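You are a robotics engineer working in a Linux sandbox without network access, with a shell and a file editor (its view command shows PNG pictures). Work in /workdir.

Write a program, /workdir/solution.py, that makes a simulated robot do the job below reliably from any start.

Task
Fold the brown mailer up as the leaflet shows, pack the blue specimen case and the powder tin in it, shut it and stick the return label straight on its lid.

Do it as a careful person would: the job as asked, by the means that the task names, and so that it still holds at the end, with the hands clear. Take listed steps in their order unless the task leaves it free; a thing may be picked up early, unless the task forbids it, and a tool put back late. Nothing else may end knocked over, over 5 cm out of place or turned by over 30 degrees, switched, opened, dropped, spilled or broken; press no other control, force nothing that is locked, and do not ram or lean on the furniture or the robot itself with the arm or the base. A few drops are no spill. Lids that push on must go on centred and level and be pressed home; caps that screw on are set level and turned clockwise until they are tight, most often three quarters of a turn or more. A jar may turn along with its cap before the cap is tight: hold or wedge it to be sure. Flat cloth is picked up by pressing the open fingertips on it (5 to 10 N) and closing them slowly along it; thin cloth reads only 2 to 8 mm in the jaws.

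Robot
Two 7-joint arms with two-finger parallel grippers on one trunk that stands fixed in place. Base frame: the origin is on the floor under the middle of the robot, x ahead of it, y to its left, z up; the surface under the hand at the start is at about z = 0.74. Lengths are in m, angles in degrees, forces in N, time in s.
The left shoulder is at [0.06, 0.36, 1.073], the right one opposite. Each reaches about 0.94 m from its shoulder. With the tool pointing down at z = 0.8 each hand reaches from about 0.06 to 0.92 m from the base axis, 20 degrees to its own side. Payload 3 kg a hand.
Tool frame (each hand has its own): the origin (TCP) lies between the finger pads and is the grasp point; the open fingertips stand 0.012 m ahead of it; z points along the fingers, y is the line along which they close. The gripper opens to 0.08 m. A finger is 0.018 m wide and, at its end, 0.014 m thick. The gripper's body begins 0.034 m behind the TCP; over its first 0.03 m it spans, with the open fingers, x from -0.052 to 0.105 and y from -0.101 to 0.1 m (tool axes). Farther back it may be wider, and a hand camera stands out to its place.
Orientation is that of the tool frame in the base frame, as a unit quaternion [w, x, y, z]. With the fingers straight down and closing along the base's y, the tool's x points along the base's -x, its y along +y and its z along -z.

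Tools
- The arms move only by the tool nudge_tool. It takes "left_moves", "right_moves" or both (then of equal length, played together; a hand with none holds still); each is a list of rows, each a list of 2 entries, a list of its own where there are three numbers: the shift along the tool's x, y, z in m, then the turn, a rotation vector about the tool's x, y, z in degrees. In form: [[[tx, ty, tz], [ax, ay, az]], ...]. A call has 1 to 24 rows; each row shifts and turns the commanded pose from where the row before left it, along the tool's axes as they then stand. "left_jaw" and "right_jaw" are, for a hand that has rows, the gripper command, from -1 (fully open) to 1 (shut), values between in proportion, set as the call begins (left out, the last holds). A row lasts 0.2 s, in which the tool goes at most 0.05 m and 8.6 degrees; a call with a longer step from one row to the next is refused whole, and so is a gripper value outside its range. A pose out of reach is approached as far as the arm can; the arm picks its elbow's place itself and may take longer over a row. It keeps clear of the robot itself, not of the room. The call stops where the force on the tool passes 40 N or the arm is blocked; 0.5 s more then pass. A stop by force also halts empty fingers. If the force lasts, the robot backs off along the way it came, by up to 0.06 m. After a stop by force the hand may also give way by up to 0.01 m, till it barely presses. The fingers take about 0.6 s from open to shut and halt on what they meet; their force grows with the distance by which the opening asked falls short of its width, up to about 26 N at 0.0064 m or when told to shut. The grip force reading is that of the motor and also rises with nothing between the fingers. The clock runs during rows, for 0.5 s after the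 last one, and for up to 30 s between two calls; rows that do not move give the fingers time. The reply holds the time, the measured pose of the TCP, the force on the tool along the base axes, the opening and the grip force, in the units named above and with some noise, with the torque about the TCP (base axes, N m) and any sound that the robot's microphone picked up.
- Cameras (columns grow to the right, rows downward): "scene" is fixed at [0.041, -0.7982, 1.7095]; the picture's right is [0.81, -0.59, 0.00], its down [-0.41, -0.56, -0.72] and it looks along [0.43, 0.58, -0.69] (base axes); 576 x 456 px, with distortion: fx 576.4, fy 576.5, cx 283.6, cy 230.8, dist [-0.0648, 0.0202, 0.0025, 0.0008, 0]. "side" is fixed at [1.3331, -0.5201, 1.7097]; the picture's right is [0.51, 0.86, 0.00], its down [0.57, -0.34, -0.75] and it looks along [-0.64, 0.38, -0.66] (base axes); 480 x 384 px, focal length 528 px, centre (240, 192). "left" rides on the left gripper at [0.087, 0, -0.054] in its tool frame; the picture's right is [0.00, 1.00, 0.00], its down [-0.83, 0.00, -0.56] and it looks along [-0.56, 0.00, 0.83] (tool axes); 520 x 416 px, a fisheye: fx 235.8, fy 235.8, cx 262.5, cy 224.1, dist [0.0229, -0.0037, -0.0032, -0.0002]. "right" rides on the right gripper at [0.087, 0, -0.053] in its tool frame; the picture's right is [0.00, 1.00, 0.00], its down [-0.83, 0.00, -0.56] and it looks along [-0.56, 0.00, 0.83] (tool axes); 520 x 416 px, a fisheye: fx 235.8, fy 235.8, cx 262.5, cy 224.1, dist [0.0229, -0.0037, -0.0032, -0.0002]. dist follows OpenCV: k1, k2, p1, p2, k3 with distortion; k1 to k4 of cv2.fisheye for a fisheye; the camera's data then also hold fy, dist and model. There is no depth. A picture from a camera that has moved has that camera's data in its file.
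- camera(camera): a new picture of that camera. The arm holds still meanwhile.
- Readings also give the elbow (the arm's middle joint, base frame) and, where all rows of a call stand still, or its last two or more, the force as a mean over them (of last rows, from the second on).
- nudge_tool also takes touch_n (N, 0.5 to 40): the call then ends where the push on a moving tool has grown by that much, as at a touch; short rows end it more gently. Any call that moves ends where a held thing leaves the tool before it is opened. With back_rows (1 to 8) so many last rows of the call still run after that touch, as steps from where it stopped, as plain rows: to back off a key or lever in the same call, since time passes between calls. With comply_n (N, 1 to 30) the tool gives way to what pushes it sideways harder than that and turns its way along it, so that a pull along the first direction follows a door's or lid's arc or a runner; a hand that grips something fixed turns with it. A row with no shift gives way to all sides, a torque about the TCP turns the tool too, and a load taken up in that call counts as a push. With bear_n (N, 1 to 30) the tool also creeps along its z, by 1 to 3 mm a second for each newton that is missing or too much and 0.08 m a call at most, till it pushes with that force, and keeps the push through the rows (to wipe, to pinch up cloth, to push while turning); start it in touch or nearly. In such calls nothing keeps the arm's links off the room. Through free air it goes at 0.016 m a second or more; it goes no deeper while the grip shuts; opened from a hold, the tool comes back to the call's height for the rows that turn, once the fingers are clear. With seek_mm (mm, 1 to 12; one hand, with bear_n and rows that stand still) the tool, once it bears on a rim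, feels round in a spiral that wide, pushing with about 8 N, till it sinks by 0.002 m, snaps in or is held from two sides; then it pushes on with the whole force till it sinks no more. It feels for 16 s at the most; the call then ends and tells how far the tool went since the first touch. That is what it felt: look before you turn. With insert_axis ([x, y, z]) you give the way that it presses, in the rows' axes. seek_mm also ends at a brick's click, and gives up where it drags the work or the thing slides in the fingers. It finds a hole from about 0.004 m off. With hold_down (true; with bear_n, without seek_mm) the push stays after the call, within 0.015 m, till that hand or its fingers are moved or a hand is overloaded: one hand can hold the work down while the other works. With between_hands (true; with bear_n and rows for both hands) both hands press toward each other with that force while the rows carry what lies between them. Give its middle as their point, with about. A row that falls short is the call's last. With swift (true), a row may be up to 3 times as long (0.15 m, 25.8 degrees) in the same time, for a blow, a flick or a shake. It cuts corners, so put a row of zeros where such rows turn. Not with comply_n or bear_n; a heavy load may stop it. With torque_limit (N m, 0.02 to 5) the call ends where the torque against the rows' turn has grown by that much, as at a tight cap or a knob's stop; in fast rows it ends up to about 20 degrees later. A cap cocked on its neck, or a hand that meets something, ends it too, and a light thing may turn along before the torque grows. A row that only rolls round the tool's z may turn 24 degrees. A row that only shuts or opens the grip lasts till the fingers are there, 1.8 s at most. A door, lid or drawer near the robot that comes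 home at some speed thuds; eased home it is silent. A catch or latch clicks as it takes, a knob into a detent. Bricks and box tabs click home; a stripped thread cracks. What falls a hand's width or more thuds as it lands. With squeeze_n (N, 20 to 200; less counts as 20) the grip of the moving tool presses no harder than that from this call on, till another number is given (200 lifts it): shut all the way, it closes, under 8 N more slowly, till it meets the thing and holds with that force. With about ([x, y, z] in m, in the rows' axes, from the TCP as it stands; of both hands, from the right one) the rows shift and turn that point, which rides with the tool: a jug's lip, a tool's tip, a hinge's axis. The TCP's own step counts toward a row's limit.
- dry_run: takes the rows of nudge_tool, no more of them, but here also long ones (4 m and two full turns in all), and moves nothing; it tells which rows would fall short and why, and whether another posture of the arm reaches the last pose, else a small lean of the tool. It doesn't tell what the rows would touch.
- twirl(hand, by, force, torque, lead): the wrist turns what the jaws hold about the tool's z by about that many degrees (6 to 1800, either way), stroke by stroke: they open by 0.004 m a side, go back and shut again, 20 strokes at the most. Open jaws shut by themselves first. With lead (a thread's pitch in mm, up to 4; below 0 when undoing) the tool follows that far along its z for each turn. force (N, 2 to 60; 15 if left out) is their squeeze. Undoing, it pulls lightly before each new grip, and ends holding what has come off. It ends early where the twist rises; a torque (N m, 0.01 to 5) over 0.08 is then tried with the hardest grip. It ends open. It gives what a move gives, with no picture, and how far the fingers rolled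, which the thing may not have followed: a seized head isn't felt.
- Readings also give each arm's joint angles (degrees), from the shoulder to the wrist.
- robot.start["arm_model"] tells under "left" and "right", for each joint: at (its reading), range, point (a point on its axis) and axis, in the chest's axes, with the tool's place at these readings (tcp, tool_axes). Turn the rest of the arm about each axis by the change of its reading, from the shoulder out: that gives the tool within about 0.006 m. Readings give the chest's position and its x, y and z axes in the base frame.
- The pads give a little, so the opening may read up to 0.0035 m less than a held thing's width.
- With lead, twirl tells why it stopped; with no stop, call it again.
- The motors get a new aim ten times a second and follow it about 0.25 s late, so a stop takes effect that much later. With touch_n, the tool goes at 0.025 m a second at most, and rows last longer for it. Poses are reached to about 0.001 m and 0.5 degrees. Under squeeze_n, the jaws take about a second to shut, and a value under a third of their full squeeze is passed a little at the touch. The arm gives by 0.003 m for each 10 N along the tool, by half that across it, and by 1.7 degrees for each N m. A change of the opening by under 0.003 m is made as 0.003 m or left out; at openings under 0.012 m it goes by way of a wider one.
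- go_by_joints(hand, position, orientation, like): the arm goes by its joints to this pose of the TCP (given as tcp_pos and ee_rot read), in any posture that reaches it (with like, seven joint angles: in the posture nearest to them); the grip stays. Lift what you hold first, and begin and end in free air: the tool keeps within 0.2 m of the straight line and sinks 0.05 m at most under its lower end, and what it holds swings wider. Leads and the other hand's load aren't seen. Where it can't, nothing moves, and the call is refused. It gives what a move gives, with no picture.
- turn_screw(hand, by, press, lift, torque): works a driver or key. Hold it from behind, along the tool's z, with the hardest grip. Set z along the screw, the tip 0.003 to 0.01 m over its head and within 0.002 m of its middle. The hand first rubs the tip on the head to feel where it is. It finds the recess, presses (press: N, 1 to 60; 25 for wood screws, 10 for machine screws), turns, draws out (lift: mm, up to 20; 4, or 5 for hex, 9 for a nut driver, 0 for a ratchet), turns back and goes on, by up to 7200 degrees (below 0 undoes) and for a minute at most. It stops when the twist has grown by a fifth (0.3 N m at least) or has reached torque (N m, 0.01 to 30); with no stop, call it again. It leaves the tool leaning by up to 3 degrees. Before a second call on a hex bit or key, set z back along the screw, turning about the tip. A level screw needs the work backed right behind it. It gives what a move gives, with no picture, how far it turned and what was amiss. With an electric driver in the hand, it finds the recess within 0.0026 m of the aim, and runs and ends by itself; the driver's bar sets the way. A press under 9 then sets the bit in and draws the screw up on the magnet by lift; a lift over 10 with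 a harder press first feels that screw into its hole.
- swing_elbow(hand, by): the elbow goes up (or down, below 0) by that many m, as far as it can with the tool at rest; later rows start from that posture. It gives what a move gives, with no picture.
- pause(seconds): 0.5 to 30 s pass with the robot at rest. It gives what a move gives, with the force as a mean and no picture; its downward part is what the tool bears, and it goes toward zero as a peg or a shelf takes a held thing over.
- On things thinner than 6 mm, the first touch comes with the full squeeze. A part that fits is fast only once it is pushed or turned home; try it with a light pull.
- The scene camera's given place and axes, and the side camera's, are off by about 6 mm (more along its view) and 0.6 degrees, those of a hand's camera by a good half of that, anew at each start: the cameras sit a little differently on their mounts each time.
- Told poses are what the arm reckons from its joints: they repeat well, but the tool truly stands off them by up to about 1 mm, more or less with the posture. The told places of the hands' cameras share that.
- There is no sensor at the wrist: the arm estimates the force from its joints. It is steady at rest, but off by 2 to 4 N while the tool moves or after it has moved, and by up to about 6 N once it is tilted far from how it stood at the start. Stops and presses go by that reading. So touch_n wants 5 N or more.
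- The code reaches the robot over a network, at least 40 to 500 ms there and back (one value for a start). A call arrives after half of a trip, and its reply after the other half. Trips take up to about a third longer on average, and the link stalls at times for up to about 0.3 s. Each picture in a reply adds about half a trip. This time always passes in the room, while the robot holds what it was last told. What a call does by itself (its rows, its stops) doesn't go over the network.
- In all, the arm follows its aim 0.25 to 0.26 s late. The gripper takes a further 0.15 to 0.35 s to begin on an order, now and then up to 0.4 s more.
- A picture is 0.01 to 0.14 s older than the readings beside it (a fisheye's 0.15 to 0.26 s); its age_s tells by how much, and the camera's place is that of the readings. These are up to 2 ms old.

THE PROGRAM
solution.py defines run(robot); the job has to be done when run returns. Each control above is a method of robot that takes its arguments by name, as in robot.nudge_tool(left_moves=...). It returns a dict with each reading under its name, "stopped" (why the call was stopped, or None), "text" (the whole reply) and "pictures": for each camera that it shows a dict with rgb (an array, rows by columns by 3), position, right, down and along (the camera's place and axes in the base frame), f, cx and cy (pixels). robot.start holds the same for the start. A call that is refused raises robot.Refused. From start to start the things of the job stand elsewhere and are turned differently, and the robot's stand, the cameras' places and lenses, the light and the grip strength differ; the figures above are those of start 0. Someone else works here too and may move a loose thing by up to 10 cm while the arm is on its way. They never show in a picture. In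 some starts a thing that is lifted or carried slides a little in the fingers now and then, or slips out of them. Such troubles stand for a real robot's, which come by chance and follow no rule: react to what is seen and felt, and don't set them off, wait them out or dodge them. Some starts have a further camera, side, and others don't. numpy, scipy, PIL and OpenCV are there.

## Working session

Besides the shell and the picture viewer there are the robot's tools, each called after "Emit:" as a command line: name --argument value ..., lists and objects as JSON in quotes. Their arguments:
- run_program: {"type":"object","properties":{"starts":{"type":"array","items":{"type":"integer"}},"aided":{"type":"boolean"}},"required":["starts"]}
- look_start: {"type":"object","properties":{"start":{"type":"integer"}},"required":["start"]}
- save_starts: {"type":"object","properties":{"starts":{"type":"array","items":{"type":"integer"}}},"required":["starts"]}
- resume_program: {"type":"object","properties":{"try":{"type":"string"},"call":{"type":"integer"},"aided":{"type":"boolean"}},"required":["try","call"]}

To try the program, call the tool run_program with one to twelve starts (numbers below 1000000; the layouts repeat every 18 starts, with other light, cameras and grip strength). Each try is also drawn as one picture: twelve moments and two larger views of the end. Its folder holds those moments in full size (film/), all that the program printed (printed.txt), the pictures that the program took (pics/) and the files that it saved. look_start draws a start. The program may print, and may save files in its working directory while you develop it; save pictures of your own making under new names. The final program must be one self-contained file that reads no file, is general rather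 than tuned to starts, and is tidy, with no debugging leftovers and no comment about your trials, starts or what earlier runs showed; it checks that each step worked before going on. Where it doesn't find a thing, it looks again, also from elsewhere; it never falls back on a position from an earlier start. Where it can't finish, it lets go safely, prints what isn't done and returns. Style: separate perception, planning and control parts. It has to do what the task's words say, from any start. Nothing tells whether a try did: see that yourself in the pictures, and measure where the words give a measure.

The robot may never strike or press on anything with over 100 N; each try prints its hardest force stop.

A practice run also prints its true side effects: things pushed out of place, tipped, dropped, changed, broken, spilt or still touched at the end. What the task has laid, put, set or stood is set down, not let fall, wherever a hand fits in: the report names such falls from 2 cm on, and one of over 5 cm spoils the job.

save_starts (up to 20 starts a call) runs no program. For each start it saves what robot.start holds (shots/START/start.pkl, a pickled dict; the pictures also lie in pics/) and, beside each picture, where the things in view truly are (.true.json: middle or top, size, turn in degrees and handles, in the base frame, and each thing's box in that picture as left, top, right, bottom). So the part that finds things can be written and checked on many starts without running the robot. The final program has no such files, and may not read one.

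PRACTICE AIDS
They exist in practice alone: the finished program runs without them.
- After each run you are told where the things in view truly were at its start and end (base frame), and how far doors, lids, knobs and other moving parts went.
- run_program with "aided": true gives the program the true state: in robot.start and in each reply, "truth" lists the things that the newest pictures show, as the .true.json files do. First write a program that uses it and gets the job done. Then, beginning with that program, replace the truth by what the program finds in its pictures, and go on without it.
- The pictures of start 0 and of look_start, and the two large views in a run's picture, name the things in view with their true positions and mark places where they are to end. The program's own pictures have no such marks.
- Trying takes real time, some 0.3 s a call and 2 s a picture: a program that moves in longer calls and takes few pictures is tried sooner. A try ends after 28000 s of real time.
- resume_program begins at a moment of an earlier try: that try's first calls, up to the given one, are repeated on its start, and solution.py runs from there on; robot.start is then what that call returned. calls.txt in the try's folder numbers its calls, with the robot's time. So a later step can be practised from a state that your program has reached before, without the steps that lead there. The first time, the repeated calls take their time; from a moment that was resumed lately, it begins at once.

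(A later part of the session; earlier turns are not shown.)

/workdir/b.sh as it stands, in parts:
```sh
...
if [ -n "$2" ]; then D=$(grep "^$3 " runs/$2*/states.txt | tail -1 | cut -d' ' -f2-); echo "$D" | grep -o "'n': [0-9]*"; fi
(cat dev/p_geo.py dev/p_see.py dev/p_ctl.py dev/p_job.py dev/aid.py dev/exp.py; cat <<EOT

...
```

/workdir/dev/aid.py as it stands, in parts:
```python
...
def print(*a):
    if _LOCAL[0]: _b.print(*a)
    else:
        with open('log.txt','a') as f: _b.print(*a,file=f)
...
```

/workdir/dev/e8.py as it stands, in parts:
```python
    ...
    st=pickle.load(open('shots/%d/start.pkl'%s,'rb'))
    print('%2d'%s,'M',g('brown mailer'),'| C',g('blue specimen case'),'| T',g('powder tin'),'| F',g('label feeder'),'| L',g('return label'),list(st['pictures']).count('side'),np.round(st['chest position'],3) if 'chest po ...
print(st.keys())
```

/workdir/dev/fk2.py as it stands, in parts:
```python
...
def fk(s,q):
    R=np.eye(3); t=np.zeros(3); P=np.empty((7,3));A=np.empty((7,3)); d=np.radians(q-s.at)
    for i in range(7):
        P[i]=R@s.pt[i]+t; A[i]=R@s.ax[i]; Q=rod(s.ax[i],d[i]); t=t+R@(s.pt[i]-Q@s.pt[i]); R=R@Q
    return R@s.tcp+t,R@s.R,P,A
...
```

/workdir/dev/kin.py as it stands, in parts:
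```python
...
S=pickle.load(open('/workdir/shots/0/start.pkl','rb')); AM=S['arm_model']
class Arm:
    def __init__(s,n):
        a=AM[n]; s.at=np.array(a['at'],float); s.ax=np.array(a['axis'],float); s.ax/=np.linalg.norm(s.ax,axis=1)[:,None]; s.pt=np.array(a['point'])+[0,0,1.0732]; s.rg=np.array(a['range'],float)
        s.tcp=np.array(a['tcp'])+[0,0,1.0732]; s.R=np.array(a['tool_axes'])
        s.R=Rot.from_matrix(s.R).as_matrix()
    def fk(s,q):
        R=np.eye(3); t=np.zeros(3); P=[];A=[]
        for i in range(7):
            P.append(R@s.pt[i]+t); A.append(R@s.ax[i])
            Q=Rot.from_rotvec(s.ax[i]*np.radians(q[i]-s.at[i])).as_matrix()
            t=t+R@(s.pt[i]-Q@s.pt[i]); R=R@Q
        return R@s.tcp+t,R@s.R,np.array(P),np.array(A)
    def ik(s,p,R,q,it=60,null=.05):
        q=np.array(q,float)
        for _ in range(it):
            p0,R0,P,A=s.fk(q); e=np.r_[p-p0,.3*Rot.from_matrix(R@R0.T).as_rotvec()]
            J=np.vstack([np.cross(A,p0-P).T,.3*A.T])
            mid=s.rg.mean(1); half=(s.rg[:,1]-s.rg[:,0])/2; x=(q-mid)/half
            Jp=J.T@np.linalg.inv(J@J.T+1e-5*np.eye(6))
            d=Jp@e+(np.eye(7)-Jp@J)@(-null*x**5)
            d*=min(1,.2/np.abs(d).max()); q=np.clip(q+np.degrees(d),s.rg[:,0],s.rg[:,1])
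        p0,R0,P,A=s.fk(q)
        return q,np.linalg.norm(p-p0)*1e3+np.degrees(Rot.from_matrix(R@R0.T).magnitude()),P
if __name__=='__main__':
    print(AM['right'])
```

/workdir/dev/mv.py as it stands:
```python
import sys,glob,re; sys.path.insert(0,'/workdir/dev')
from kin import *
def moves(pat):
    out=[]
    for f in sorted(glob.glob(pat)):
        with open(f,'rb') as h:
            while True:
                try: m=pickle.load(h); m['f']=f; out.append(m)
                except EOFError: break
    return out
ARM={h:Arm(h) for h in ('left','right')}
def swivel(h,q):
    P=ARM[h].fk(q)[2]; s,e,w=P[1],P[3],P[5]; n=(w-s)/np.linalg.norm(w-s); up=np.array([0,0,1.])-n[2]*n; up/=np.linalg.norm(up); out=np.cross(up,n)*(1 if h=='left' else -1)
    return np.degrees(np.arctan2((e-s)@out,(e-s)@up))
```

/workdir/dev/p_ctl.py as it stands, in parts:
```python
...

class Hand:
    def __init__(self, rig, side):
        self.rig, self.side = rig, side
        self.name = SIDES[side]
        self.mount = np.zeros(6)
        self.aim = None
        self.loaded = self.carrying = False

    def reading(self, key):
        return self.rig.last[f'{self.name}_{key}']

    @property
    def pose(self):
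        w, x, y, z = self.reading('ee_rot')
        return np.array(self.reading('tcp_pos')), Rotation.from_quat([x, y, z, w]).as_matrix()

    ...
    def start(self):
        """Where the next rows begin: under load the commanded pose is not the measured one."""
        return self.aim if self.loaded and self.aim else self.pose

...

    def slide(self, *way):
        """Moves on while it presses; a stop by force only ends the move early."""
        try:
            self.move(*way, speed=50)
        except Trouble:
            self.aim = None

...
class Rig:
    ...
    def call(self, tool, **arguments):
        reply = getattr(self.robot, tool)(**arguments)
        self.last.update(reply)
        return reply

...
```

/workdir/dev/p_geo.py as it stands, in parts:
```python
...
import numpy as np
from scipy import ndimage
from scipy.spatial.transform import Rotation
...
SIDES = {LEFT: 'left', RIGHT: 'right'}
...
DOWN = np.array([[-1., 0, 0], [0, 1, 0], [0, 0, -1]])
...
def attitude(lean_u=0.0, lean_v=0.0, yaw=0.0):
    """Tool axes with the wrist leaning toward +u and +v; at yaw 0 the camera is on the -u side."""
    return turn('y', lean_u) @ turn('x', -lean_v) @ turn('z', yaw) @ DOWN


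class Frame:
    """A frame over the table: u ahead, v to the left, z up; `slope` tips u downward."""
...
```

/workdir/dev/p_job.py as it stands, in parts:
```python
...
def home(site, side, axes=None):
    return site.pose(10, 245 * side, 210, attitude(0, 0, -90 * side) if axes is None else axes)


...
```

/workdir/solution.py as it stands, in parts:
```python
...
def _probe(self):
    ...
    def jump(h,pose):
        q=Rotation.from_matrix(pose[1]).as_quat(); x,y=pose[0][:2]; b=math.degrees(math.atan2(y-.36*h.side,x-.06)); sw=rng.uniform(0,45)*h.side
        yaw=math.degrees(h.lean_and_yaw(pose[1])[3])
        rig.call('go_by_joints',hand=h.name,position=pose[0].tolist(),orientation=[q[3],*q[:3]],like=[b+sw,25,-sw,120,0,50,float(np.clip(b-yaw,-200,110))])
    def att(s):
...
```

```bash
cd /workdir; cat dev/k8.py dev/k9.py dev/k10.py dev/k4.py dev/k7.py; ls runs | tail -22; ls runs/046* st
```

```text
import sys; sys.path.insert(0,'dev')
from kin import *
L,R=Arm('left'),Arm('right')
def segs(arm,q):
    p,Rm,P,A=arm.fk(q); z=Rm[:,2]; y=Rm[:,1]; x=Rm[:,0]
    w7=P[5]+(P[6]-P[5])-((P[6]-P[5])@z)*z
    return dict(upper=(P[1],P[2]),elb=(P[2],P[3]),fore=(P[3],P[4]),w6=(P[5],w7),w7=(w7,p-.1*z),body=(p-.07*z-.07*y,p-.07*z+.07*y),fing=(p-.04*z,p),cam=(p-.066*z+.097*x,)*2)
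def sd(a,b):
    A=np.linspace(*a,25); B=np.linspace(*b,25); return np.linalg.norm(A[:,None]-B,axis=2).min()*1e3
if __name__=='__main__':
  for ql,qr in (([58.6,43.7,-25.8,111.8,34.2,32.2,-90.2],[8.3,-8.4,38.0,155.8,8.2,30.4,-45.4]),([44.1,43.5,-18.4,108.4,24.6,31.9,-92.8],[11.6,3.7,34.0,142.8,-4.0,34.1,-34.4]),([0.7,58.2,20.2,76.7,-13.1,66.6,-156.7],[14.3,43.6,24.3,87.5,-16.5,57.0,-47.4]),([18.1,43.7,-2.9,100.5,9.2,55.2,-169.4],[6.3,28.6,40.0,117.5,-21.3,45.8,-31.4]),([6.5,47.8,8.6,92.9,-1.8,57.8,-162.5],[13.9,29.2,32.1,111.0,-16.4,49.4,-37.1])):
    a,b=segs(L,ql),segs(R,qr); print(sorted([(round(sd(a[i],b[j])),i,j) for i in a for j in b])[:5]); print('   ',np.round(L.fk(ql)[0]*1e3),np.round(L.fk(ql)[2][[3,5]]*1e3).tolist(),np.round(R.fk(qr)[0]*1e3),np.round(R.fk(qr)[2][[3,5]]*1e3).tolist())
import sys; sys.path.insert(0,'/workdir/dev')
from fk2 import *
import k8
M=moves('runs/046*/moves.pkl'); pos=[]; neg=[]
for m in M:
    q=[np.array(m['r'][h+'_joint angles']) for h in ('left','right')]
    (pos if 'other arm;' in m['r']['text'] else neg).append(q)
pos+=[np.array(x) for x in (([58.6,43.7,-25.8,111.8,34.2,32.2,-90.2],[8.3,-8.4,38.0,155.8,8.2,30.4,-45.4]),([44.1,43.5,-18.4,108.4,24.6,31.9,-92.8],[11.6,3.7,34.0,142.8,-4.0,34.1,-34.4]),([0.7,58.2,20.2,76.7,-13.1,66.6,-156.7],[14.3,43.6,24.3,87.5,-16.5,57.0,-47.4]),([18.1,43.7,-2.9,100.5,9.2,55.2,-169.4],[6.3,28.6,40.0,117.5,-21.3,45.8,-31.4]),([6.5,47.8,8.6,92.9,-1.8,57.8,-162.5],[13.9,29.2,32.1,111.0,-16.4,49.4,-37.1]))]
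if __name__=='__main__':
  seen=set()
  for nm,S_ in (('pos',pos),('neg',neg)):
    O=[]
    for ql,qr in S_:
        a,b=k8.segs(k8.L,ql),k8.segs(k8.R,qr); O.append(sorted([(round(k8.sd(a[i],b[j])),*sorted((i,j))) for i in a for j in b])[:3])
    O.sort()
    print(nm); print('\n'.join(' '.join('%d %s-%s'%x for x in o) for o in (O[::2] if nm=='pos' else O[:24:2])))
import sys; sys.path.insert(0,'/workdir/dev')
from k9 import *
from scipy.optimize import least_squares,differential_evolution
def frames(h,q):
    p,R,P,A=fk(ARM[h],q); z=R[:,2]; w7=P[5]+(P[6]-P[5])-((P[6]-P[5])@z)*z
    return p,R,P,A,w7
def axis(h,q):
    p,R,P,A,w7=frames(h,q); z=R[:,2]
    return dict(fore=(P[3],P[4]),w6=(P[5],w7),w7=(w7,p-.1*z),hand=(p-.1*z,p-.05*z),fing=(p-.05*z,p))
if __name__=='__main__':
  for nm,S_ in (('pos',pos),('neg',neg)):
    O=[]
    for ql,qr in S_:
        a,b=axis('left',ql),axis('right',qr); O.append(sorted([(round(k8.sd(a[i],b[j])),*sorted((i,j))) for i in a for j in b])[:4])
    O.sort()
    print(nm); print('\n'.join(' '.join('%d %s-%s'%x for x in o) for o in (O[::2]+O[-3:] if nm=='pos' else O[:16:2])))
import sys; sys.path.insert(0,'dev')
from c2 import truth
for n in ('p_geo','p_see','p_ctl','p_job'): exec(compile(open('dev/%s.py'%n).read(),n,'exec'))
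EDGE=[370,420,370,370,420,370,420,420,370,420,370,470,370,370,370,370,370,370]
def layout(n):
    T=truth(n); F=lambda k:Frame(T[k]['centre'][0]*1e3,T[k]['centre'][1]*1e3,T[k]['yaw']+90)
    box,case,tin,label=F('brown mailer'),F('blue specimen case'),F('powder tin'),F('return label')
    return box,case,tin,label,choose_site(Frame(EDGE[n],0),case,tin,label)
def dense(P):
    P=np.array(P,float); return np.vstack([np.linspace(a,b,20) for a,b in zip(P,np.roll(P,-1,0))])
def clear(f,obs):
    C=[(c[::2,:2]*1e3).astype(np.float32) for c in mailer_corners(dict(x=f.x,y=f.y,yaw=f.yaw))]
    return [min(-cv2.pointPolygonTest(c,(float(p[0]),float(p[1])),True) for c in C for p in o) for o in obs]
if __name__=='__main__':
  for n in range(18):
    box,case,tin,label,site=layout(n)
    pts=lambda f,P:f.points(np.c_[dense(P),np.zeros(len(P)*20)])[::2,:2]*1e3
    obs=[pts(case,rectangle(-24,24,-38,38)),pts(tin,THINGS['tin'][0][::4]),pts(label,rectangle(-16,102,-60,60))]
    o='%2d site %d %d'%(n,site.x,site.y)
    for k,fn in (('lin',lambda s:(s,s,s)),('y1',lambda s:(max(0,(s-.25)/.75),min(1,4*s),max(0,(s-.25)/.75))),('yr',lambda s:(max(0,2*s-1),min(1,2*s),min(1,2*s)))):
        c=np.min([clear(Frame(*[a+w*(b-a) for a,b,w in zip((box.x,box.y,box.yaw),(site.x,site.y,site.yaw),fn(s))]),obs) for s in np.linspace(0,1,17)],0)
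        o+=' | %s %s'%(k,np.round(c).astype(int))
    print(o,'end',np.round(clear(site,obs)))
import sys,pickle; sys.path.insert(0,'dev')
from kin import *
traj,(sx,sy)=pickle.load(open('st/traj_'+sys.argv[1],'rb'))
lo,hi=map(int,sys.argv[2].split(':'))
for site in eval(sys.argv[3]):
    out=[]
    for k,h in enumerate(('left','right')):
        arm=Arm(h); q=arm.at.copy(); last=None; rec={}; laststep=-1
        for step,hs in traj:
            if step<lo or step>=hi or step in(22,23,36): continue
            p,R,w=hs[k]; p=p+np.array([site[0]-sx,site[1]-sy,0])/1e3
            if last is not None and np.linalg.norm(p-last[0])<.008 and np.trace(R.T@last[1])>2.99: continue
            last=p,R
            q,e,P=arm.ik(p,R,q,it=4,null=.06)
            if e>1: q,e,P=arm.ik(p,R,q,it=20,null=.1)
            r=rec.setdefault(step,[0,0,999,0,0]); 
            if e>2 or q[5]<-10:
                q2,e2,P=arm.ik(p,R,arm.at,it=50,null=.1); r[3]=max(r[3],e)
                if e2<e+1: q,e=q2,e2
            r[0]=max(r[0],e); r[1]=max(r[1],q[3]); r[2]=min(r[2],q[5]); r[4]=max(r[4],abs(q[6]+45))
        out+=['%s%d:%s'%(h[0],s,','.join(t for t,c in (('e%.0f'%r[0],r[0]>2),('j4=%.0f'%r[1],r[1]>167),('j6=%.0f'%r[2],r[2]<8),('jump%.0f'%r[3],r[3]>2),('j7',r[4]>158)) if c)) for s,r in rec.items() if r[0]>2 or r[1]>167 or r[2]<8 or r[3]>2 or r[4]>158]
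    print(site,' '.join(out))
035_start0
036_start0
037_start0
038_start0
039_start0
040_start0
041_start0
042_start0
043_start0
044_start1
044_start2
044_start9
045_start11
045_start12
045_start15
045_start2
045_start5
045_start9
046_start1
046_start11
046_start4
046_start6
runs/046_start1:
calls.txt
film
film.png
log.txt
moves.pkl
pics
printed.txt
solution.py
states.txt

runs/046_start11:
calls.txt
film
film.png
log.txt
moves.pkl
pics
printed.txt
solution.py
states.txt

runs/046_start4:
calls.txt
film
film.png
log.txt
moves.pkl
pics
printed.txt
solution.py
states.txt

runs/046_start6:
calls.txt
film
film.png
log.txt
moves.pkl
pics
printed.txt
solution.py
states.txt

st:
B
L0_0
L0_1
L0_10
L0_11
L0_12
L0_13
L0_14
L0_15
L0_16
L0_17
L0_18
L0_19
L0_2
L0_20
L0_21
L0_22
L0_23
L0_24
L0_25
L0_26
L0_27
L0_28
L0_29
L0_3
L0_30
L0_31
L0_32
L0_33
L0_34
L0_35
L0_36
L0_37
L0_38
L0_4
L0_5
L0_6
L0_7
L0_8
L0_9
L12_0
L12_1
L12_10
L12_11
L12_12
L12_13
L12_14
L12_15
L12_16
L12_17
L12_18
L12_19
L12_2
L12_20
L12_21
L12_22
L12_23
L12_24
L12_25
L12_26
L12_27
L12_28
L12_29
L12_3
L12_30
L12_31
L12_32
L12_33
L12_34
L12_35
L12_36
L12_37
L12_38
L12_4
L12_5
L12_6
L12_7
L12_8
L12_9
L1_0
L1_1
L1_2
L1_3
L7_0
L7_1
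L7_10
L7_11
L7_12
L7_13
L7_14
L7_15
L7_16
L7_17
L7_18
L7_19
L7_2
L7_20
L7_21
L7_22
L7_23
L7_24
L7_25
L7_26
L7_27
L7_28
L7_29
L7_3
L7_30
L7_31
L7_32
L7_33
L7_34
L7_35
L7_36
L7_37
L7_38
L7_4
L7_5
L7_6
L7_7
L7_8
L7_9
L9_0
L9_1
L9_10
L9_11
L9_2
L9_3
L9_4
L9_5
L9_6
L9_7
L9_8
L9_9
back_wall
brace
ears-1
ears1
flap
front_wall
hold_front-1
hold_front-1035502
hold_front-13560532
hold_front1
hold_side1
keep
leave-1
leave1
leftmovejleftraised130
let_go-1
let_go1
lift_side-18
lift_side10
packcase29
packtin-29
roll_side-1
roll_side1
shut
take_front_wall
traj_L0
traj_L12
traj_L7
tuck-1
tuck1
unbrace
wing-1
wing1
```

View /workdir/start0/pics/000_scene.png

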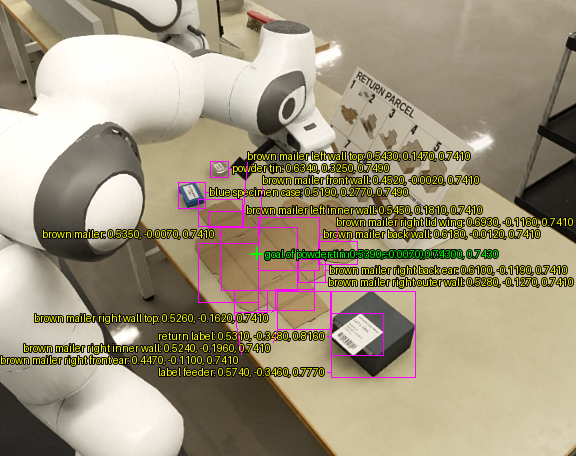

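```bash
cd /workdir; cat > dev/sph.py <<'EOF'
"""rough sphere model of an arm (own approximation) for arm-arm clearance"""
import sys; sys.path.insert(0,'/workdir/dev')
from fk2 import *
def spheres(h,q,w=.04,cam=True):
    p,R,P,A=fk(ARM[h],np.array(q,float)); x,y,z=R.T; out=[]; nm=[]
    def add(n,c,r): out.append((*c,r)); nm.append(n)
    for t in (0,.3,.6,.85): add('upper',P[1]+t*(P[2]-P[1]),.06)
    for t in (-.06,0,.06): add('elbow',P[3]+t*A[3],.056)
    f=-A[4]; b=-A[5]; W=P[5]
    for t in (.33,.28,.22): add('fore',W-t*f,.056)
    add('fore',W-.18*f+.045*b,.043)
    for t,o in ((.14,.075),(.11,.082),(.08,.088),(.05,.09)): add('bulge',W-t*f+o*b,.031)
    add('bulge',W+.078*b,.052); add('wrist',W+.035*b,.052); add('wrist',W,.05)
    w7=P[5]+(P[6]-P[5])-((P[6]-P[5])@z)*z
    for t in (-.037,0,.02): add('l6',w7+t*z,.047)
    add('l6',(w7+W)/2,.045)
    add('l7',w7+.075*z,.046); add('l7',p-.128*z+.06*x*SG,.026)
    for yy in np.linspace(-.078,.078,7):
        add('hand',p-.056*z+yy*y,.025); add('hand',p-.075*z+yy*.95*y,.028)
    for s in (-1,1):
        for zz,r,o in ((.003,.010,.008),(-.012,.012,.011),(-.028,.014,.014)): add('fing',p+zz*z+s*(w+o)*y,r)
    add('blk',p-.064*z-.036*x,.023)
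    if cam: add('cam',p-.066*z+.097*x,.026); add('cam',p-.075*z+.06*x,.016)
    return np.array(out),nm
SG=1
def gap(ql,qr,wl=.04,wr=.04,cam=True):
    a,na=spheres('left',ql,wl,cam); b,nb=spheres('right',qr,wr,cam)
    D=np.linalg.norm(a[:,None,:3]-b[:,:3],axis=2)-a[:,3:]-b[:,3]; i,j=np.unravel_index(D.argmin(),D.shape)
    return D[i,j]*1e3,na[i]+'-'+nb[j]
if __name__=='__main__':
    from k9 import pos,neg
    for SG in (1,-1):
        print('pos',' '.join('%.0f:%s'%g for g in sorted(gap(*q,cam=False) for q in pos)))
        print('neg',' '.join('%.0f:%s'%g for g in sorted(gap(*q,cam=False) for q in neg)[:14]))
EOF
python3 dev/sph.py; python3 - <<'EOF'
import sys; sys.path.insert(0,'/workdir/dev')
from mv import *
import os; os.chdir('/workdir')
print({k:v for k,v in AM['right'].items() if k not in('at','range','point','axis')})
for m in moves('runs/046_start1/moves.pkl'):
    if m['tool']=='go_by_joints': print({k:np.round(v,2).tolist() if k!='hand' else v for k,v in m['k'].items()},m['r']['text'][:100].replace('\n','|'),m['r'][m['k']['hand']+'_joint angles'])
print(S['chest position'],S['chest axes'],list(S))
EOF
```

```text
pos -80:l6-fore -72:l7-fore -72:hand-fore -71:hand-fore -66:l7-fore -63:hand-fore -61:hand-fore -42:hand-fore -40:hand-fore -39:hand-fore -38:hand-fore -38:bulge-fore -37:hand-fore -29:hand-fore -23:hand-fore -22:hand-fore -22:fing-fore -18:hand-fore -15:bulge-fore -15:hand-fore -14:hand-hand -8:hand-hand -7:blk-fore -7:fing-fore -7:bulge-fore -6:fing-fore -4:hand-hand -3:blk-fore -1:fing-fore -0:blk-hand 1:fing-l7 2:hand-fing 3:l6-fore 3:hand-fing 3:hand-l6 4:hand-hand 4:bulge-hand 4:hand-blk 4:hand-blk 5:hand-l7 6:hand-hand 6:fing-hand 7:bulge-hand 7:fing-blk 15:l6-hand 15:hand-fore 18:hand-hand 23:hand-l7 25:fing-fore 26:hand-hand 32:blk-l7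 33:fing-hand 33:fing-fore 37:hand-l7 41:fing-blk 41:hand-hand 59:fing-hand 70:fing-hand 70:fing-hand
neg -84:l6-fore -78:hand-fore -75:hand-fore -74:hand-fore -70:l7-fore -61:fing-fore -54:hand-fore -53:fing-fore -52:fing-fore -51:l7-fore -50:fing-fore -49:hand-fore -41:hand-fore -41:fing-fore
pos -80:l6-fore -72:l7-fore -72:hand-fore -71:hand-fore -66:l7-fore -63:hand-fore -61:hand-fore -45:l7-fore -44:hand-l7 -42:hand-fore -40:hand-fore -39:hand-fore -38:hand-fore -38:bulge-fore -34:l7-fore -29:hand-fore -26:l7-fore -24:hand-l7 -22:hand-fore -22:fing-fore -21:l7-blk -19:l7-fore -19:hand-l7 -18:hand-fore -18:hand-l7 -17:fing-l7 -16:hand-l7 -12:l7-fing -11:l7-fore -10:l7-hand -8:hand-hand -7:hand-l7 -7:blk-fore -6:fing-fore -4:hand-l7 -4:hand-hand -4:hand-l7 -3:blk-fore -3:hand-l7 -2:hand-l7 -1:fing-fore 2:hand-fing 3:hand-fing 4:l7-l6 4:bulge-hand 6:hand-hand 6:fing-hand 7:bulge-hand 14:hand-l7 18:hand-hand 26:hand-hand 27:hand-l7 37:hand-l7 40:fing-l7 40:hand-l7 41:hand-hand 57:fing-hand 68:hand-l7 70:fing-hand
neg -84:l6-fore -78:hand-fore -75:hand-fore -74:hand-fore -70:l7-fore -61:fing-fore -54:hand-fore -53:fing-fore -52:fing-fore -50:fing-fore -49:hand-fore -41:hand-fore -41:fing-fore -38:blk-fore
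{'slides': [False, False, False, False, False, False, False], 'tcp': [0.516, -0.1549, 0.0016], 'tool_axes': [[-1.0, 0.0005, -0.0006], [0.0005, 1.0, -0.0002], [0.0006, -0.0002, -1.0]]}
{'hand': 'right', 'position': [0.47, -0.31, 0.94], 'orientation': [0.03, 0.47, 0.88, 0.01], 'like': [-6.06, 25.0, 13.65, 120.0, 0.0, 50.0, 63.36]} clock: 2.1|left_tcp_pos: [0.5998, 0.1925, 1.0103]|left_ee_rot: [0.0, 0.0, 1.0, 0.0]|left_ft_force: [ [5.4, -11.8, 2.4, 155.8, 0.0, 32.5, 63.7]
{'hand': 'left', 'position': [0.58, 0.1, 0.92], 'orientation': [0.01, 0.9, 0.43, 0.02], 'like': [-19.3, 25.0, -7.38, 120.0, 0.0, 50.0, 102.69]} clock: 5.2|left_tcp_pos: [0.5846, 0.0965, 0.9155]|left_ee_rot: [0.013, 0.904, 0.427, 0.024]|left_ft_ [-42.9, 62.2, 82.0, 115.6, -70.2, 70.4, -61.4]
{'hand': 'left', 'position': [0.47, 0.33, 0.91], 'orientation': [-0.0, 0.96, 0.01, -0.29], 'like': [24.7, 25.0, -29.03, 120.0, 0.0, 50.0, 110.0]} clock: 44.7|left_tcp_pos: [0.4659, 0.3294, 0.9105]|left_ee_rot: [-0.003, 0.956, 0.009, -0.292]|left_ [-74.2, 78.8, 90.8, 123.7, -54.1, 106.4, -127.2]
{'hand': 'right', 'position': [0.47, -0.04, 0.92], 'orientation': [0.22, -0.67, 0.67, 0.22], 'like': [9.97, 25.0, 28.18, 120.0, 0.0, 50.0, -51.85]} clock: 49.1|left_tcp_pos: [0.4662, 0.3291, 0.9105]|left_ee_rot: [-0.003, 0.956, 0.009, -0.292]|left_ [-37.3, 17.8, 72.9, 142.7, 48.1, 17.5, -102.5]
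{'hand': 'left', 'position': [0.45, 0.3, 0.96], 'orientation': [-0.0, 0.98, 0.01, -0.19], 'like': [-6.33, 25.0, -2.33, 120.0, 0.0, 50.0, 110.0]} clock: 83.5|left_tcp_pos: [0.4474, 0.3015, 0.956]|left_ee_rot: [-0.003, 0.982, 0.007, -0.189]|left_f [-79.6, 76.8, 99.7, 134.0, -55.9, 100.2, -122.7]
{'hand': 'right', 'position': [0.47, -0.06, 0.91], 'orientation': [-0.08, -0.7, 0.7, 0.08], 'like': [-0.95, 25.0, 37.24, 120.0, 0.0, 50.0, -53.72]} clock: 85.7|left_tcp_pos: [0.4479, 0.3013, 0.9559]|left_ee_rot: [-0.002, 0.982, 0.006, -0.19]|left_f [-4.0, 13.8, 38.8, 128.3, -2.1, 51.3, -53.8]
{'hand': 'right', 'position': [0.6, -0.29, 0.97], 'orientation': [-0.0, 0.9, -0.43, 0.01], 'like': [-22.01, 25.0, 29.36, 120.0, 0.0, 50.0, -121.26]} clock: 107.3|left_tcp_pos: [0.4454, 0.2996, 0.9583]|left_ee_rot: [0.006, 0.982, -0.033, -0.187]|left [-34.3, 7.8, 42.1, 127.0, -7.2, 46.3, -116.0]
{'hand': 'left', 'position': [0.64, 0.08, 0.94], 'orientation': [0.0, 0.0, 0.93, -0.36], 'like': [-0.64, 25.0, -25.51, 120.0, 0.0, 50.0, -26.15]} clock: 111.3|left_tcp_pos: [0.6356, 0.0778, 0.9356]|left_ee_rot: [-0.001, -0.002, 0.932, -0.362]|lef [-4.8, 24.9, 26.1, 114.2, 49.6, 40.0, -20.1]
{'hand': 'right', 'position': [0.53, -0.29, 0.94], 'orientation': [-0.05, -0.71, 0.71, 0.05], 'like': [-14.38, 25.0, 22.39, 120.0, 0.0, 50.0, -81.98]} clock: 149.7|left_tcp_pos: [0.6352, 0.0772, 0.9354]|left_ee_rot: [-0.001, -0.001, 0.932, -0.362]|lef [-37.2, 3.0, 45.0, 135.1, -1.3, 51.4, -81.3]
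{'hand': 'left', 'position': [0.56, 0.07, 0.89], 'orientation': [0.29, 0.64, 0.64, -0.29], 'like': [-19.14, 25.0, -10.75, 120.0, 0.0, 50.0, 60.11]} clock: 152.2|left_tcp_pos: [0.5635, 0.0704, 0.8909]|left_ee_rot: [0.29, 0.645, 0.646, -0.287]|left_f [-49.1, 56.9, 68.8, 132.1, -12.9, 15.0, -74.2]
{'hand': 'right', 'position': [0.57, -0.28, 0.95], 'orientation': [-0.12, 0.08, 0.99, -0.01], 'like': [-24.99, 25.0, 33.73, 120.0, 0.0, 50.0, 18.25]} clock: 176.2|left_tcp_pos: [0.5544, 0.0521, 0.8884]|left_ee_rot: [0.278, 0.652, 0.647, -0.28]|left_f [-26.6, 12.8, 35.9, 121.2, -6.0, 61.9, 22.8]
{'hand': 'left', 'position': [0.62, 0.14, 0.93], 'orientation': [-0.12, 0.26, 0.96, -0.03], 'like': [16.62, 25.0, -38.45, 120.0, 0.0, 50.0, 9.0]} clock: 179.8|left_tcp_pos: [0.6185, 0.1363, 0.9346]|left_ee_rot: [-0.118, 0.263, 0.957, -0.033]|left [31.9, 25.5, -12.9, 102.5, 11.2, 66.3, -16.8]
{'hand': 'left', 'position': [0.55, 0.31, 0.93], 'orientation': [-0.0, 0.96, 0.01, -0.28], 'like': [13.93, 25.0, -20.33, 120.0, 0.0, 50.0, 110.0]} clock: 209.0|left_tcp_pos: [0.547, 0.3055, 0.9334]|left_ee_rot: [-0.001, 0.96, 0.009, -0.278]|left_f [-61.1, 76.3, 89.9, 106.9, -53.2, 108.2, -130.6]
{'hand': 'right', 'position': [0.52, -0.08, 0.9], 'orientation': [-0.44, 0.55, 0.55, 0.44], 'like': [25.0, 25.0, 5.98, 120.0, 0.0, 50.0, 110.0]} clock: 211.7|left_tcp_pos: [0.547, 0.3055, 0.9332]|left_ee_rot: [-0.001, 0.96, 0.009, -0.278]|left_f [-47.8, 44.8, 62.6, 133.5, 73.2, 41.1, 28.0]
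{'hand': 'right', 'position': [0.55, -0.3, 0.98], 'orientation': [-0.06, -0.7, 0.7, 0.06], 'like': [0.73, 25.0, 5.88, 120.0, 0.0, 50.0, -83.39]} clock: 252.1|left_tcp_pos: [0.5795, 0.3225, 0.9628]|left_ee_rot: [-0.037, 0.953, 0.129, -0.273]|left [-20.5, 2.8, 27.0, 128.7, -0.4, 58.0, -83.2]
{'hand': 'left', 'position': [0.57, 0.1, 0.91], 'orientation': [-0.0, 1.0, 0.01, -0.08], 'like': [-8.86, 25.0, -18.21, 120.0, 0.0, 50.0, 110.0]} clock: 253.7|left_tcp_pos: [0.5667, 0.1015, 0.9089]|left_ee_rot: [-0.002, 0.997, 0.008, -0.078]|left [-42.2, 82.5, 91.4, 110.3, -74.2, 92.1, -110.9]
{'hand': 'left', 'position': [0.43, 0.31, 0.96], 'orientation': [-0.22, -0.67, 0.67, -0.22], 'like': [2.98, 25.0, -10.48, 120.0, 0.0, 50.0, -97.49]} clock: 293.0|left_tcp_pos: [0.4324, 0.3112, 0.9619]|left_ee_rot: [0.217, 0.673, -0.673, 0.217]|left_ [-95.4, -88.9, 72.9, 150.5, 91.7, 129.7, 30.1]
{'hand': 'right', 'position': [0.48, -0.02, 0.9], 'orientation': [-0.04, -0.71, 0.71, 0.04], 'like': [15.39, 25.0, 23.66, 120.0, 0.0, 50.0, -50.95]} clock: 296.1|left_tcp_pos: [0.4324, 0.3111, 0.9619]|left_ee_rot: [-0.218, -0.672, 0.673, -0.218]|lef [7.3, 16.9, 31.1, 126.7, -7.3, 43.5, -47.0]
{'hand': 'right', 'position': [0.49, -0.29, 0.98], 'orientation': [0.0, 0.0, 0.97, 0.23], 'like': [-23.74, 25.0, 32.7, 120.0, 0.0, 50.0, 8.95]} clock: 321.6|left_tcp_pos: [0.4328, 0.3096, 0.9647]|left_ee_rot: [0.252, 0.776, -0.55, 0.179]|left_f [1.4, -11.5, -0.4, 147.0, 35.7, 49.9, -23.4]
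{'hand': 'left', 'position': [0.62, 0.05, 0.89], 'orientation': [-0.14, 0.58, 0.79, -0.1], 'like': [-23.92, 25.0, -4.76, 120.0, 0.0, 50.0, 44.11]} clock: 325.9|left_tcp_pos: [0.6231, 0.0519, 0.8933]|left_ee_rot: [-0.138, 0.585, 0.793, -0.102]|left [-17.6, 59.3, 62.1, 85.4, -38.7, 81.4, -23.8]
[0.0001, -0.0, 1.0732] [[1.0, 0.0, 0.0], [0.0, 1.0, 0.0], [0.0, 0.0, 1.0]] ['stopped', 'text', 'clock', 'left_tcp_pos', 'left_ee_rot', 'left_ft_force', 'left_wrist_torque', 'left_gripper_width', 'left_grasp_force', 'left_joint angles', 'left_elbow', 'right_tcp_pos', 'right_ee_rot', 'right_ft_force', 'right_wrist_torque', 'right_gripper_width', 'right_grasp_force', 'right_joint angles', 'right_elbow', 'chest position', 'chest axes', 'pictures', 'arm_model']
```

```bash
cd /workdir; sed -i 's/    f=-A\[4\]; b=-A\[5\]; W=P\[5\]/    W=P[5]; f=A[4]*np.sign((W-P[3])@A[4]); b=-A[5]/' dev/sph.py; python3 dev/sph.py; python3 -c "
import sys; sys.path.insert(0,'dev')
from kin import *
print(np.round(AM['right']['axis'],2).tolist(),AM['right']['range'])"
```

```text
pos -14:hand-hand -8:hand-hand -6:hand-l7 -4:hand-hand -3:blk-hand -1:bulge-l6 -0:blk-hand 0:bulge-l6 0:hand-hand 0:bulge-l6 1:bulge-l6 1:fing-l7 1:blk-blk 2:hand-hand 2:hand-l7 2:hand-l7 2:fing-blk 2:hand-fing 3:bulge-l7 3:hand-fing 3:hand-l6 3:blk-blk 4:hand-hand 4:bulge-hand 4:bulge-hand 4:hand-blk 4:hand-blk 5:hand-l7 5:bulge-l7 6:hand-hand 6:fing-hand 6:hand-l7 6:bulge-hand 7:bulge-hand 7:fing-blk 8:l7-blk 8:hand-hand 8:bulge-l6 9:bulge-l7 15:l6-hand 17:hand-fing 18:hand-hand 19:bulge-hand 19:hand-blk 21:bulge-hand 21:bulge-l7 23:hand-l7 24:blk-l7 26:hand-hand 27:hand-l7 32:blk-l7 33:fing-hand 37:fing-blk 37:hand-l7 41:fing-blk 41:hand-hand 59:fing-hand 70:fing-hand 70:fing-hand
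neg -15:hand-hand -7:fing-hand -7:hand-hand -6:fing-hand -6:hand-fing -5:fing-hand -4:hand-blk -4:fing-fing -3:fing-fing -3:hand-hand -3:hand-blk -3:fing-hand -2:hand-hand -2:hand-hand
pos -44:hand-l7 -35:bulge-l7 -30:bulge-l7 -24:hand-l7 -21:l7-blk -19:hand-l7 -18:hand-l7 -18:blk-l7 -17:fing-l7 -16:hand-l7 -15:l7-l6 -14:hand-hand -12:l7-fing -11:bulge-l7 -10:bulge-l7 -10:l7-hand -8:hand-hand -7:hand-l7 -4:hand-l7 -4:hand-hand -4:l7-hand -4:hand-l7 -4:bulge-l7 -3:l7-hand -3:hand-l7 -3:hand-l7 -2:hand-l7 -1:bulge-l6 0:hand-hand 2:hand-hand 2:fing-blk 2:hand-fing 3:hand-fing 4:hand-hand 4:l7-l6 4:bulge-hand 4:bulge-hand 6:hand-hand 6:fing-hand 6:bulge-hand 7:bulge-l7 7:bulge-hand 8:hand-hand 8:bulge-l6 14:hand-l7 17:hand-fing 18:hand-hand 19:bulge-hand 19:hand-blk 21:bulge-hand 26:hand-hand 27:hand-l7 37:hand-l7 40:fing-l7 40:hand-l7 41:hand-hand 57:fing-hand 68:hand-l7 70:fing-hand
neg -20:l7-fing -17:l7-hand -17:l7-l6 -17:bulge-l7 -16:hand-l7 -15:hand-hand -8:l7-l6 -7:l7-hand -7:fing-hand -7:hand-hand -6:fing-hand -5:fing-hand -4:hand-blk -4:fing-fing
[[0.0, 0.0, 1.0], [-0.32, 0.95, 0.0], [-0.14, -0.05, 0.99], [-0.41, 0.91, -0.01], [0.8, 0.35, -0.49], [-0.4, 0.92, -0.0], [0.0, -0.0, -1.0]] [[-164.0, 164.0], [-99.0, 99.0], [-164.0, 164.0], [6.0, 174.0], [-164.0, 164.0], [-33.0, 179.0], [-209.0, 119.0]]
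```

```bash
cd /workdir; cp -r dev dev_old7; python3 - <<'EOF'
import re
s=open('dev/p_ctl.py').read()
s=s.replace('''class Hand:
    def __init__(self, rig, side):
        self.rig, self.side = rig, side
        self.name = SIDES[side]
''','''class Arm:
    """The joints of an arm, as the robot describes them."""

    def __init__(self, start, side):
        self.side = side
        self.model = {key: np.array(value, float) for key, value in start['arm_model'][SIDES[side]].items()}
        self.chest = np.array(start['chest position']), np.array(start['chest axes']).T

    def placed(self, joints):
        """The TCP, the tool's axes and a point of each joint at these angles."""
        model = self.model
        origin, axes = self.chest
        points = []
        spins = Rotation.from_rotvec(model['axis'] * (joints - model['at'])[:, None], degrees=True).as_matrix()
        for point, spin in zip(model['point'], spins):
            points.append(origin + axes @ point)
            origin, axes = points[-1] - axes @ spin @ point, axes @ spin
        return origin + axes @ model['tcp'], axes @ model['tool_axes'], points

    def posture(self, pose, swivel):
        """Joint angles that reach the pose with the wrist bent down and the elbow swung outward by `swivel`."""
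        def misses(joints):
            place, axes, (_, shoulder, _, elbow, _, wrist, _) = self.placed(joints)
            line = (wrist - shoulder) / np.linalg.norm(wrist - shoulder)
            outward = np.cross((0, 0, 1), line)
            swung = math.atan2(self.side * outward @ (elbow - shoulder), np.cross(line, outward) @ (elbow - shoulder))
            return np.r_[4 * (place - pose[0]), (axes - pose[1]).ravel(), 0.3 * (swung - math.radians(swivel))]

        low, high = (self.model['range'] + (12, -12)).T
        low[5] = 8
        return min((optimize.least_squares(misses, (40, 30, -30, 120, 0, 60, roll), bounds=(low, high), max_nfev=40)
                    for roll in (-140, -45, 50)), key=lambda fit: fit.cost).x


class Hand:
    def __init__(self, rig, side):
        self.rig, self.side = rig, side
        self.name = SIDES[side]
        self.arm = Arm(rig.last, side)
''')
s=s.replace('''    def slide(self, *way):''','''    def fly(self, pose, swivel=25):
        """Goes through free air by the joints, which gives the arm a known posture."""
        x, y, z, w = Rotation.from_matrix(pose[1]).as_quat()
        self.aim, self.loaded = None, False
        self.rig.call('go_by_joints', hand=self.name, position=pose[0].tolist(), orientation=[w, x, y, z],
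                      like=self.arm.posture(pose, swivel).tolist())

    def slide(self, *way):''')
open('dev/p_ctl.py','w').write(s)
s=open('dev/p_geo.py').read()
s=s.replace('from scipy import ndimage','from scipy import ndimage, optimize')
open('dev/p_geo.py','w').write(s)
EOF
cat > dev/k11.py <<'EOF'
import sys,time; sys.path.insert(0,'dev')
from sph import *
for n in ('p_geo','p_see','p_ctl','p_job'): exec(compile(open('dev/%s.py'%n).read(),n,'exec'))
A={s:Arm(S,s) for s in (1,-1)}
for site in (Frame(448,-55),Frame(448,110),Frame(520,85)):
  print(site.x,site.y)
  for nm,f in (('home',lambda s:None),('down',lambda s:DOWN),('ears',lambda s:attitude(0,38*s,90*s)),('86',lambda s:attitude(0,86*s,90*s)),('roll',lambda s:attitude(0,45*s)),('grip',lambda s:attitude(-55,0,90) if s<0 else attitude(20,0,-179))):
    o='  %5s'%nm
    for s in (1,-1):
        t=time.time(); P=home(site,s,f(s)); q=A[s].posture(P,25); p,R,_=A[s].placed(q)
        o+=' %-40s e%.0f,%.0f sw%.0f %.2fs'%(np.round(q).astype(int),np.linalg.norm(p-P[0])*1e3,np.degrees(Rot.from_matrix(R.T@P[1]).magnitude()),swivel(SIDES[s],q),time.time()-t)
    print(o)
EOF
python3 dev/k11.py
```

```text
448 -55
   home [ 91 -26 -69 146 -33  49 -43]            e0,0 sw25 0.04s [ 66 -28 -60 152 -33  48 -57]            e0,0 sw25 0.03s
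   down [ 91 -26 -69 146 -33  49  47]            e0,0 sw25 0.04s [ 66 -28 -59 152 -33  48  33]            e0,0 sw25 0.03s
   ears [ 78 -27 -67 155  26  30  80]            e0,0 sw25 0.05s [ 59 -27 -66 154  20  42  71]            e0,0 sw25 0.05s
     86 [-74  27  67 147  70  67  27]            e0,0 sw25 0.05s [-85  29  62 143  54  76  32]            e0,0 sw25 0.04s
   roll [ 79 -26 -70 154  38  33 -22]            e0,0 sw25 0.04s [ 61 -26 -70 153  29  46 -28]            e0,0 sw25 0.03s
   grip [ 112  -24  -90  133  -17   67 -143]     e0,0 sw25 0.04s [  45  -24  -44  162 -149   23   50]     e14,1 sw17 0.04s
448 110
   home [ 57 -28 -58 152 -33  48 -65]            e0,0 sw25 0.03s [106 -25 -77 142 -33  49 -37]            e0,0 sw25 0.04s
   down [ 57 -28 -58 152 -33  49  25]            e0,0 sw25 0.03s [106 -25 -77 142 -33  49  53]            e0,0 sw25 0.04s
   ears [ 55 -26 -69 151  17  48  67]            e0,0 sw25 0.05s [ 92 -26 -72 153  27  25  85]            e0,0 sw25 0.05s
     86 [-87  30  57 138  47  81  34]            e0,0 sw25 0.05s [-65  27  68 147  78  63  25]            e0,0 sw25 0.05s
   roll [ 58 -26 -75 150  25  52 -31]            e0,0 sw25 0.03s [ 92 -26 -73 153  43  27 -20]            e0,0 sw25 0.04s
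   grip [  82  -24  -79  138  -23   70 -159]     e0,0 sw25 0.04s [  98  -27  -65  159 -119   51   38]     e0,0 sw25 0.04s
520 85
   home [ 86 -25 -82 139 -33  50 -63]            e0,0 sw25 0.04s [-60  24  85 132 -32  51 -44]            e0,0 sw25 0.05s
   down [ 86 -25 -82 139 -33  50  27]            e0,0 sw25 0.04s [-60  24  85 132 -32  51  46]            e0,0 sw25 0.05s
   ears [-97  25  89 140  18  46  70]            e0,0 sw25 0.06s [-73  25  88 141  24  31  83]            e0,0 sw25 0.06s
     86 [-70  34  50 128  53  80  37]            e0,0 sw25 0.04s [-55  31  55 135  73  66  31]            e0,0 sw25 0.04s
   roll [-94  25  85 138  26  50 -27]            e0,0 sw25 0.05s [-72  25  86 141  37  33 -20]            e0,0 sw25 0.05s
   grip [ 111  -25 -104  123  -22   73 -158]     e0,0 sw25 0.05s [ 106  -25  -82  150 -126   43   36]     e0,0 sw25 0.05s
```

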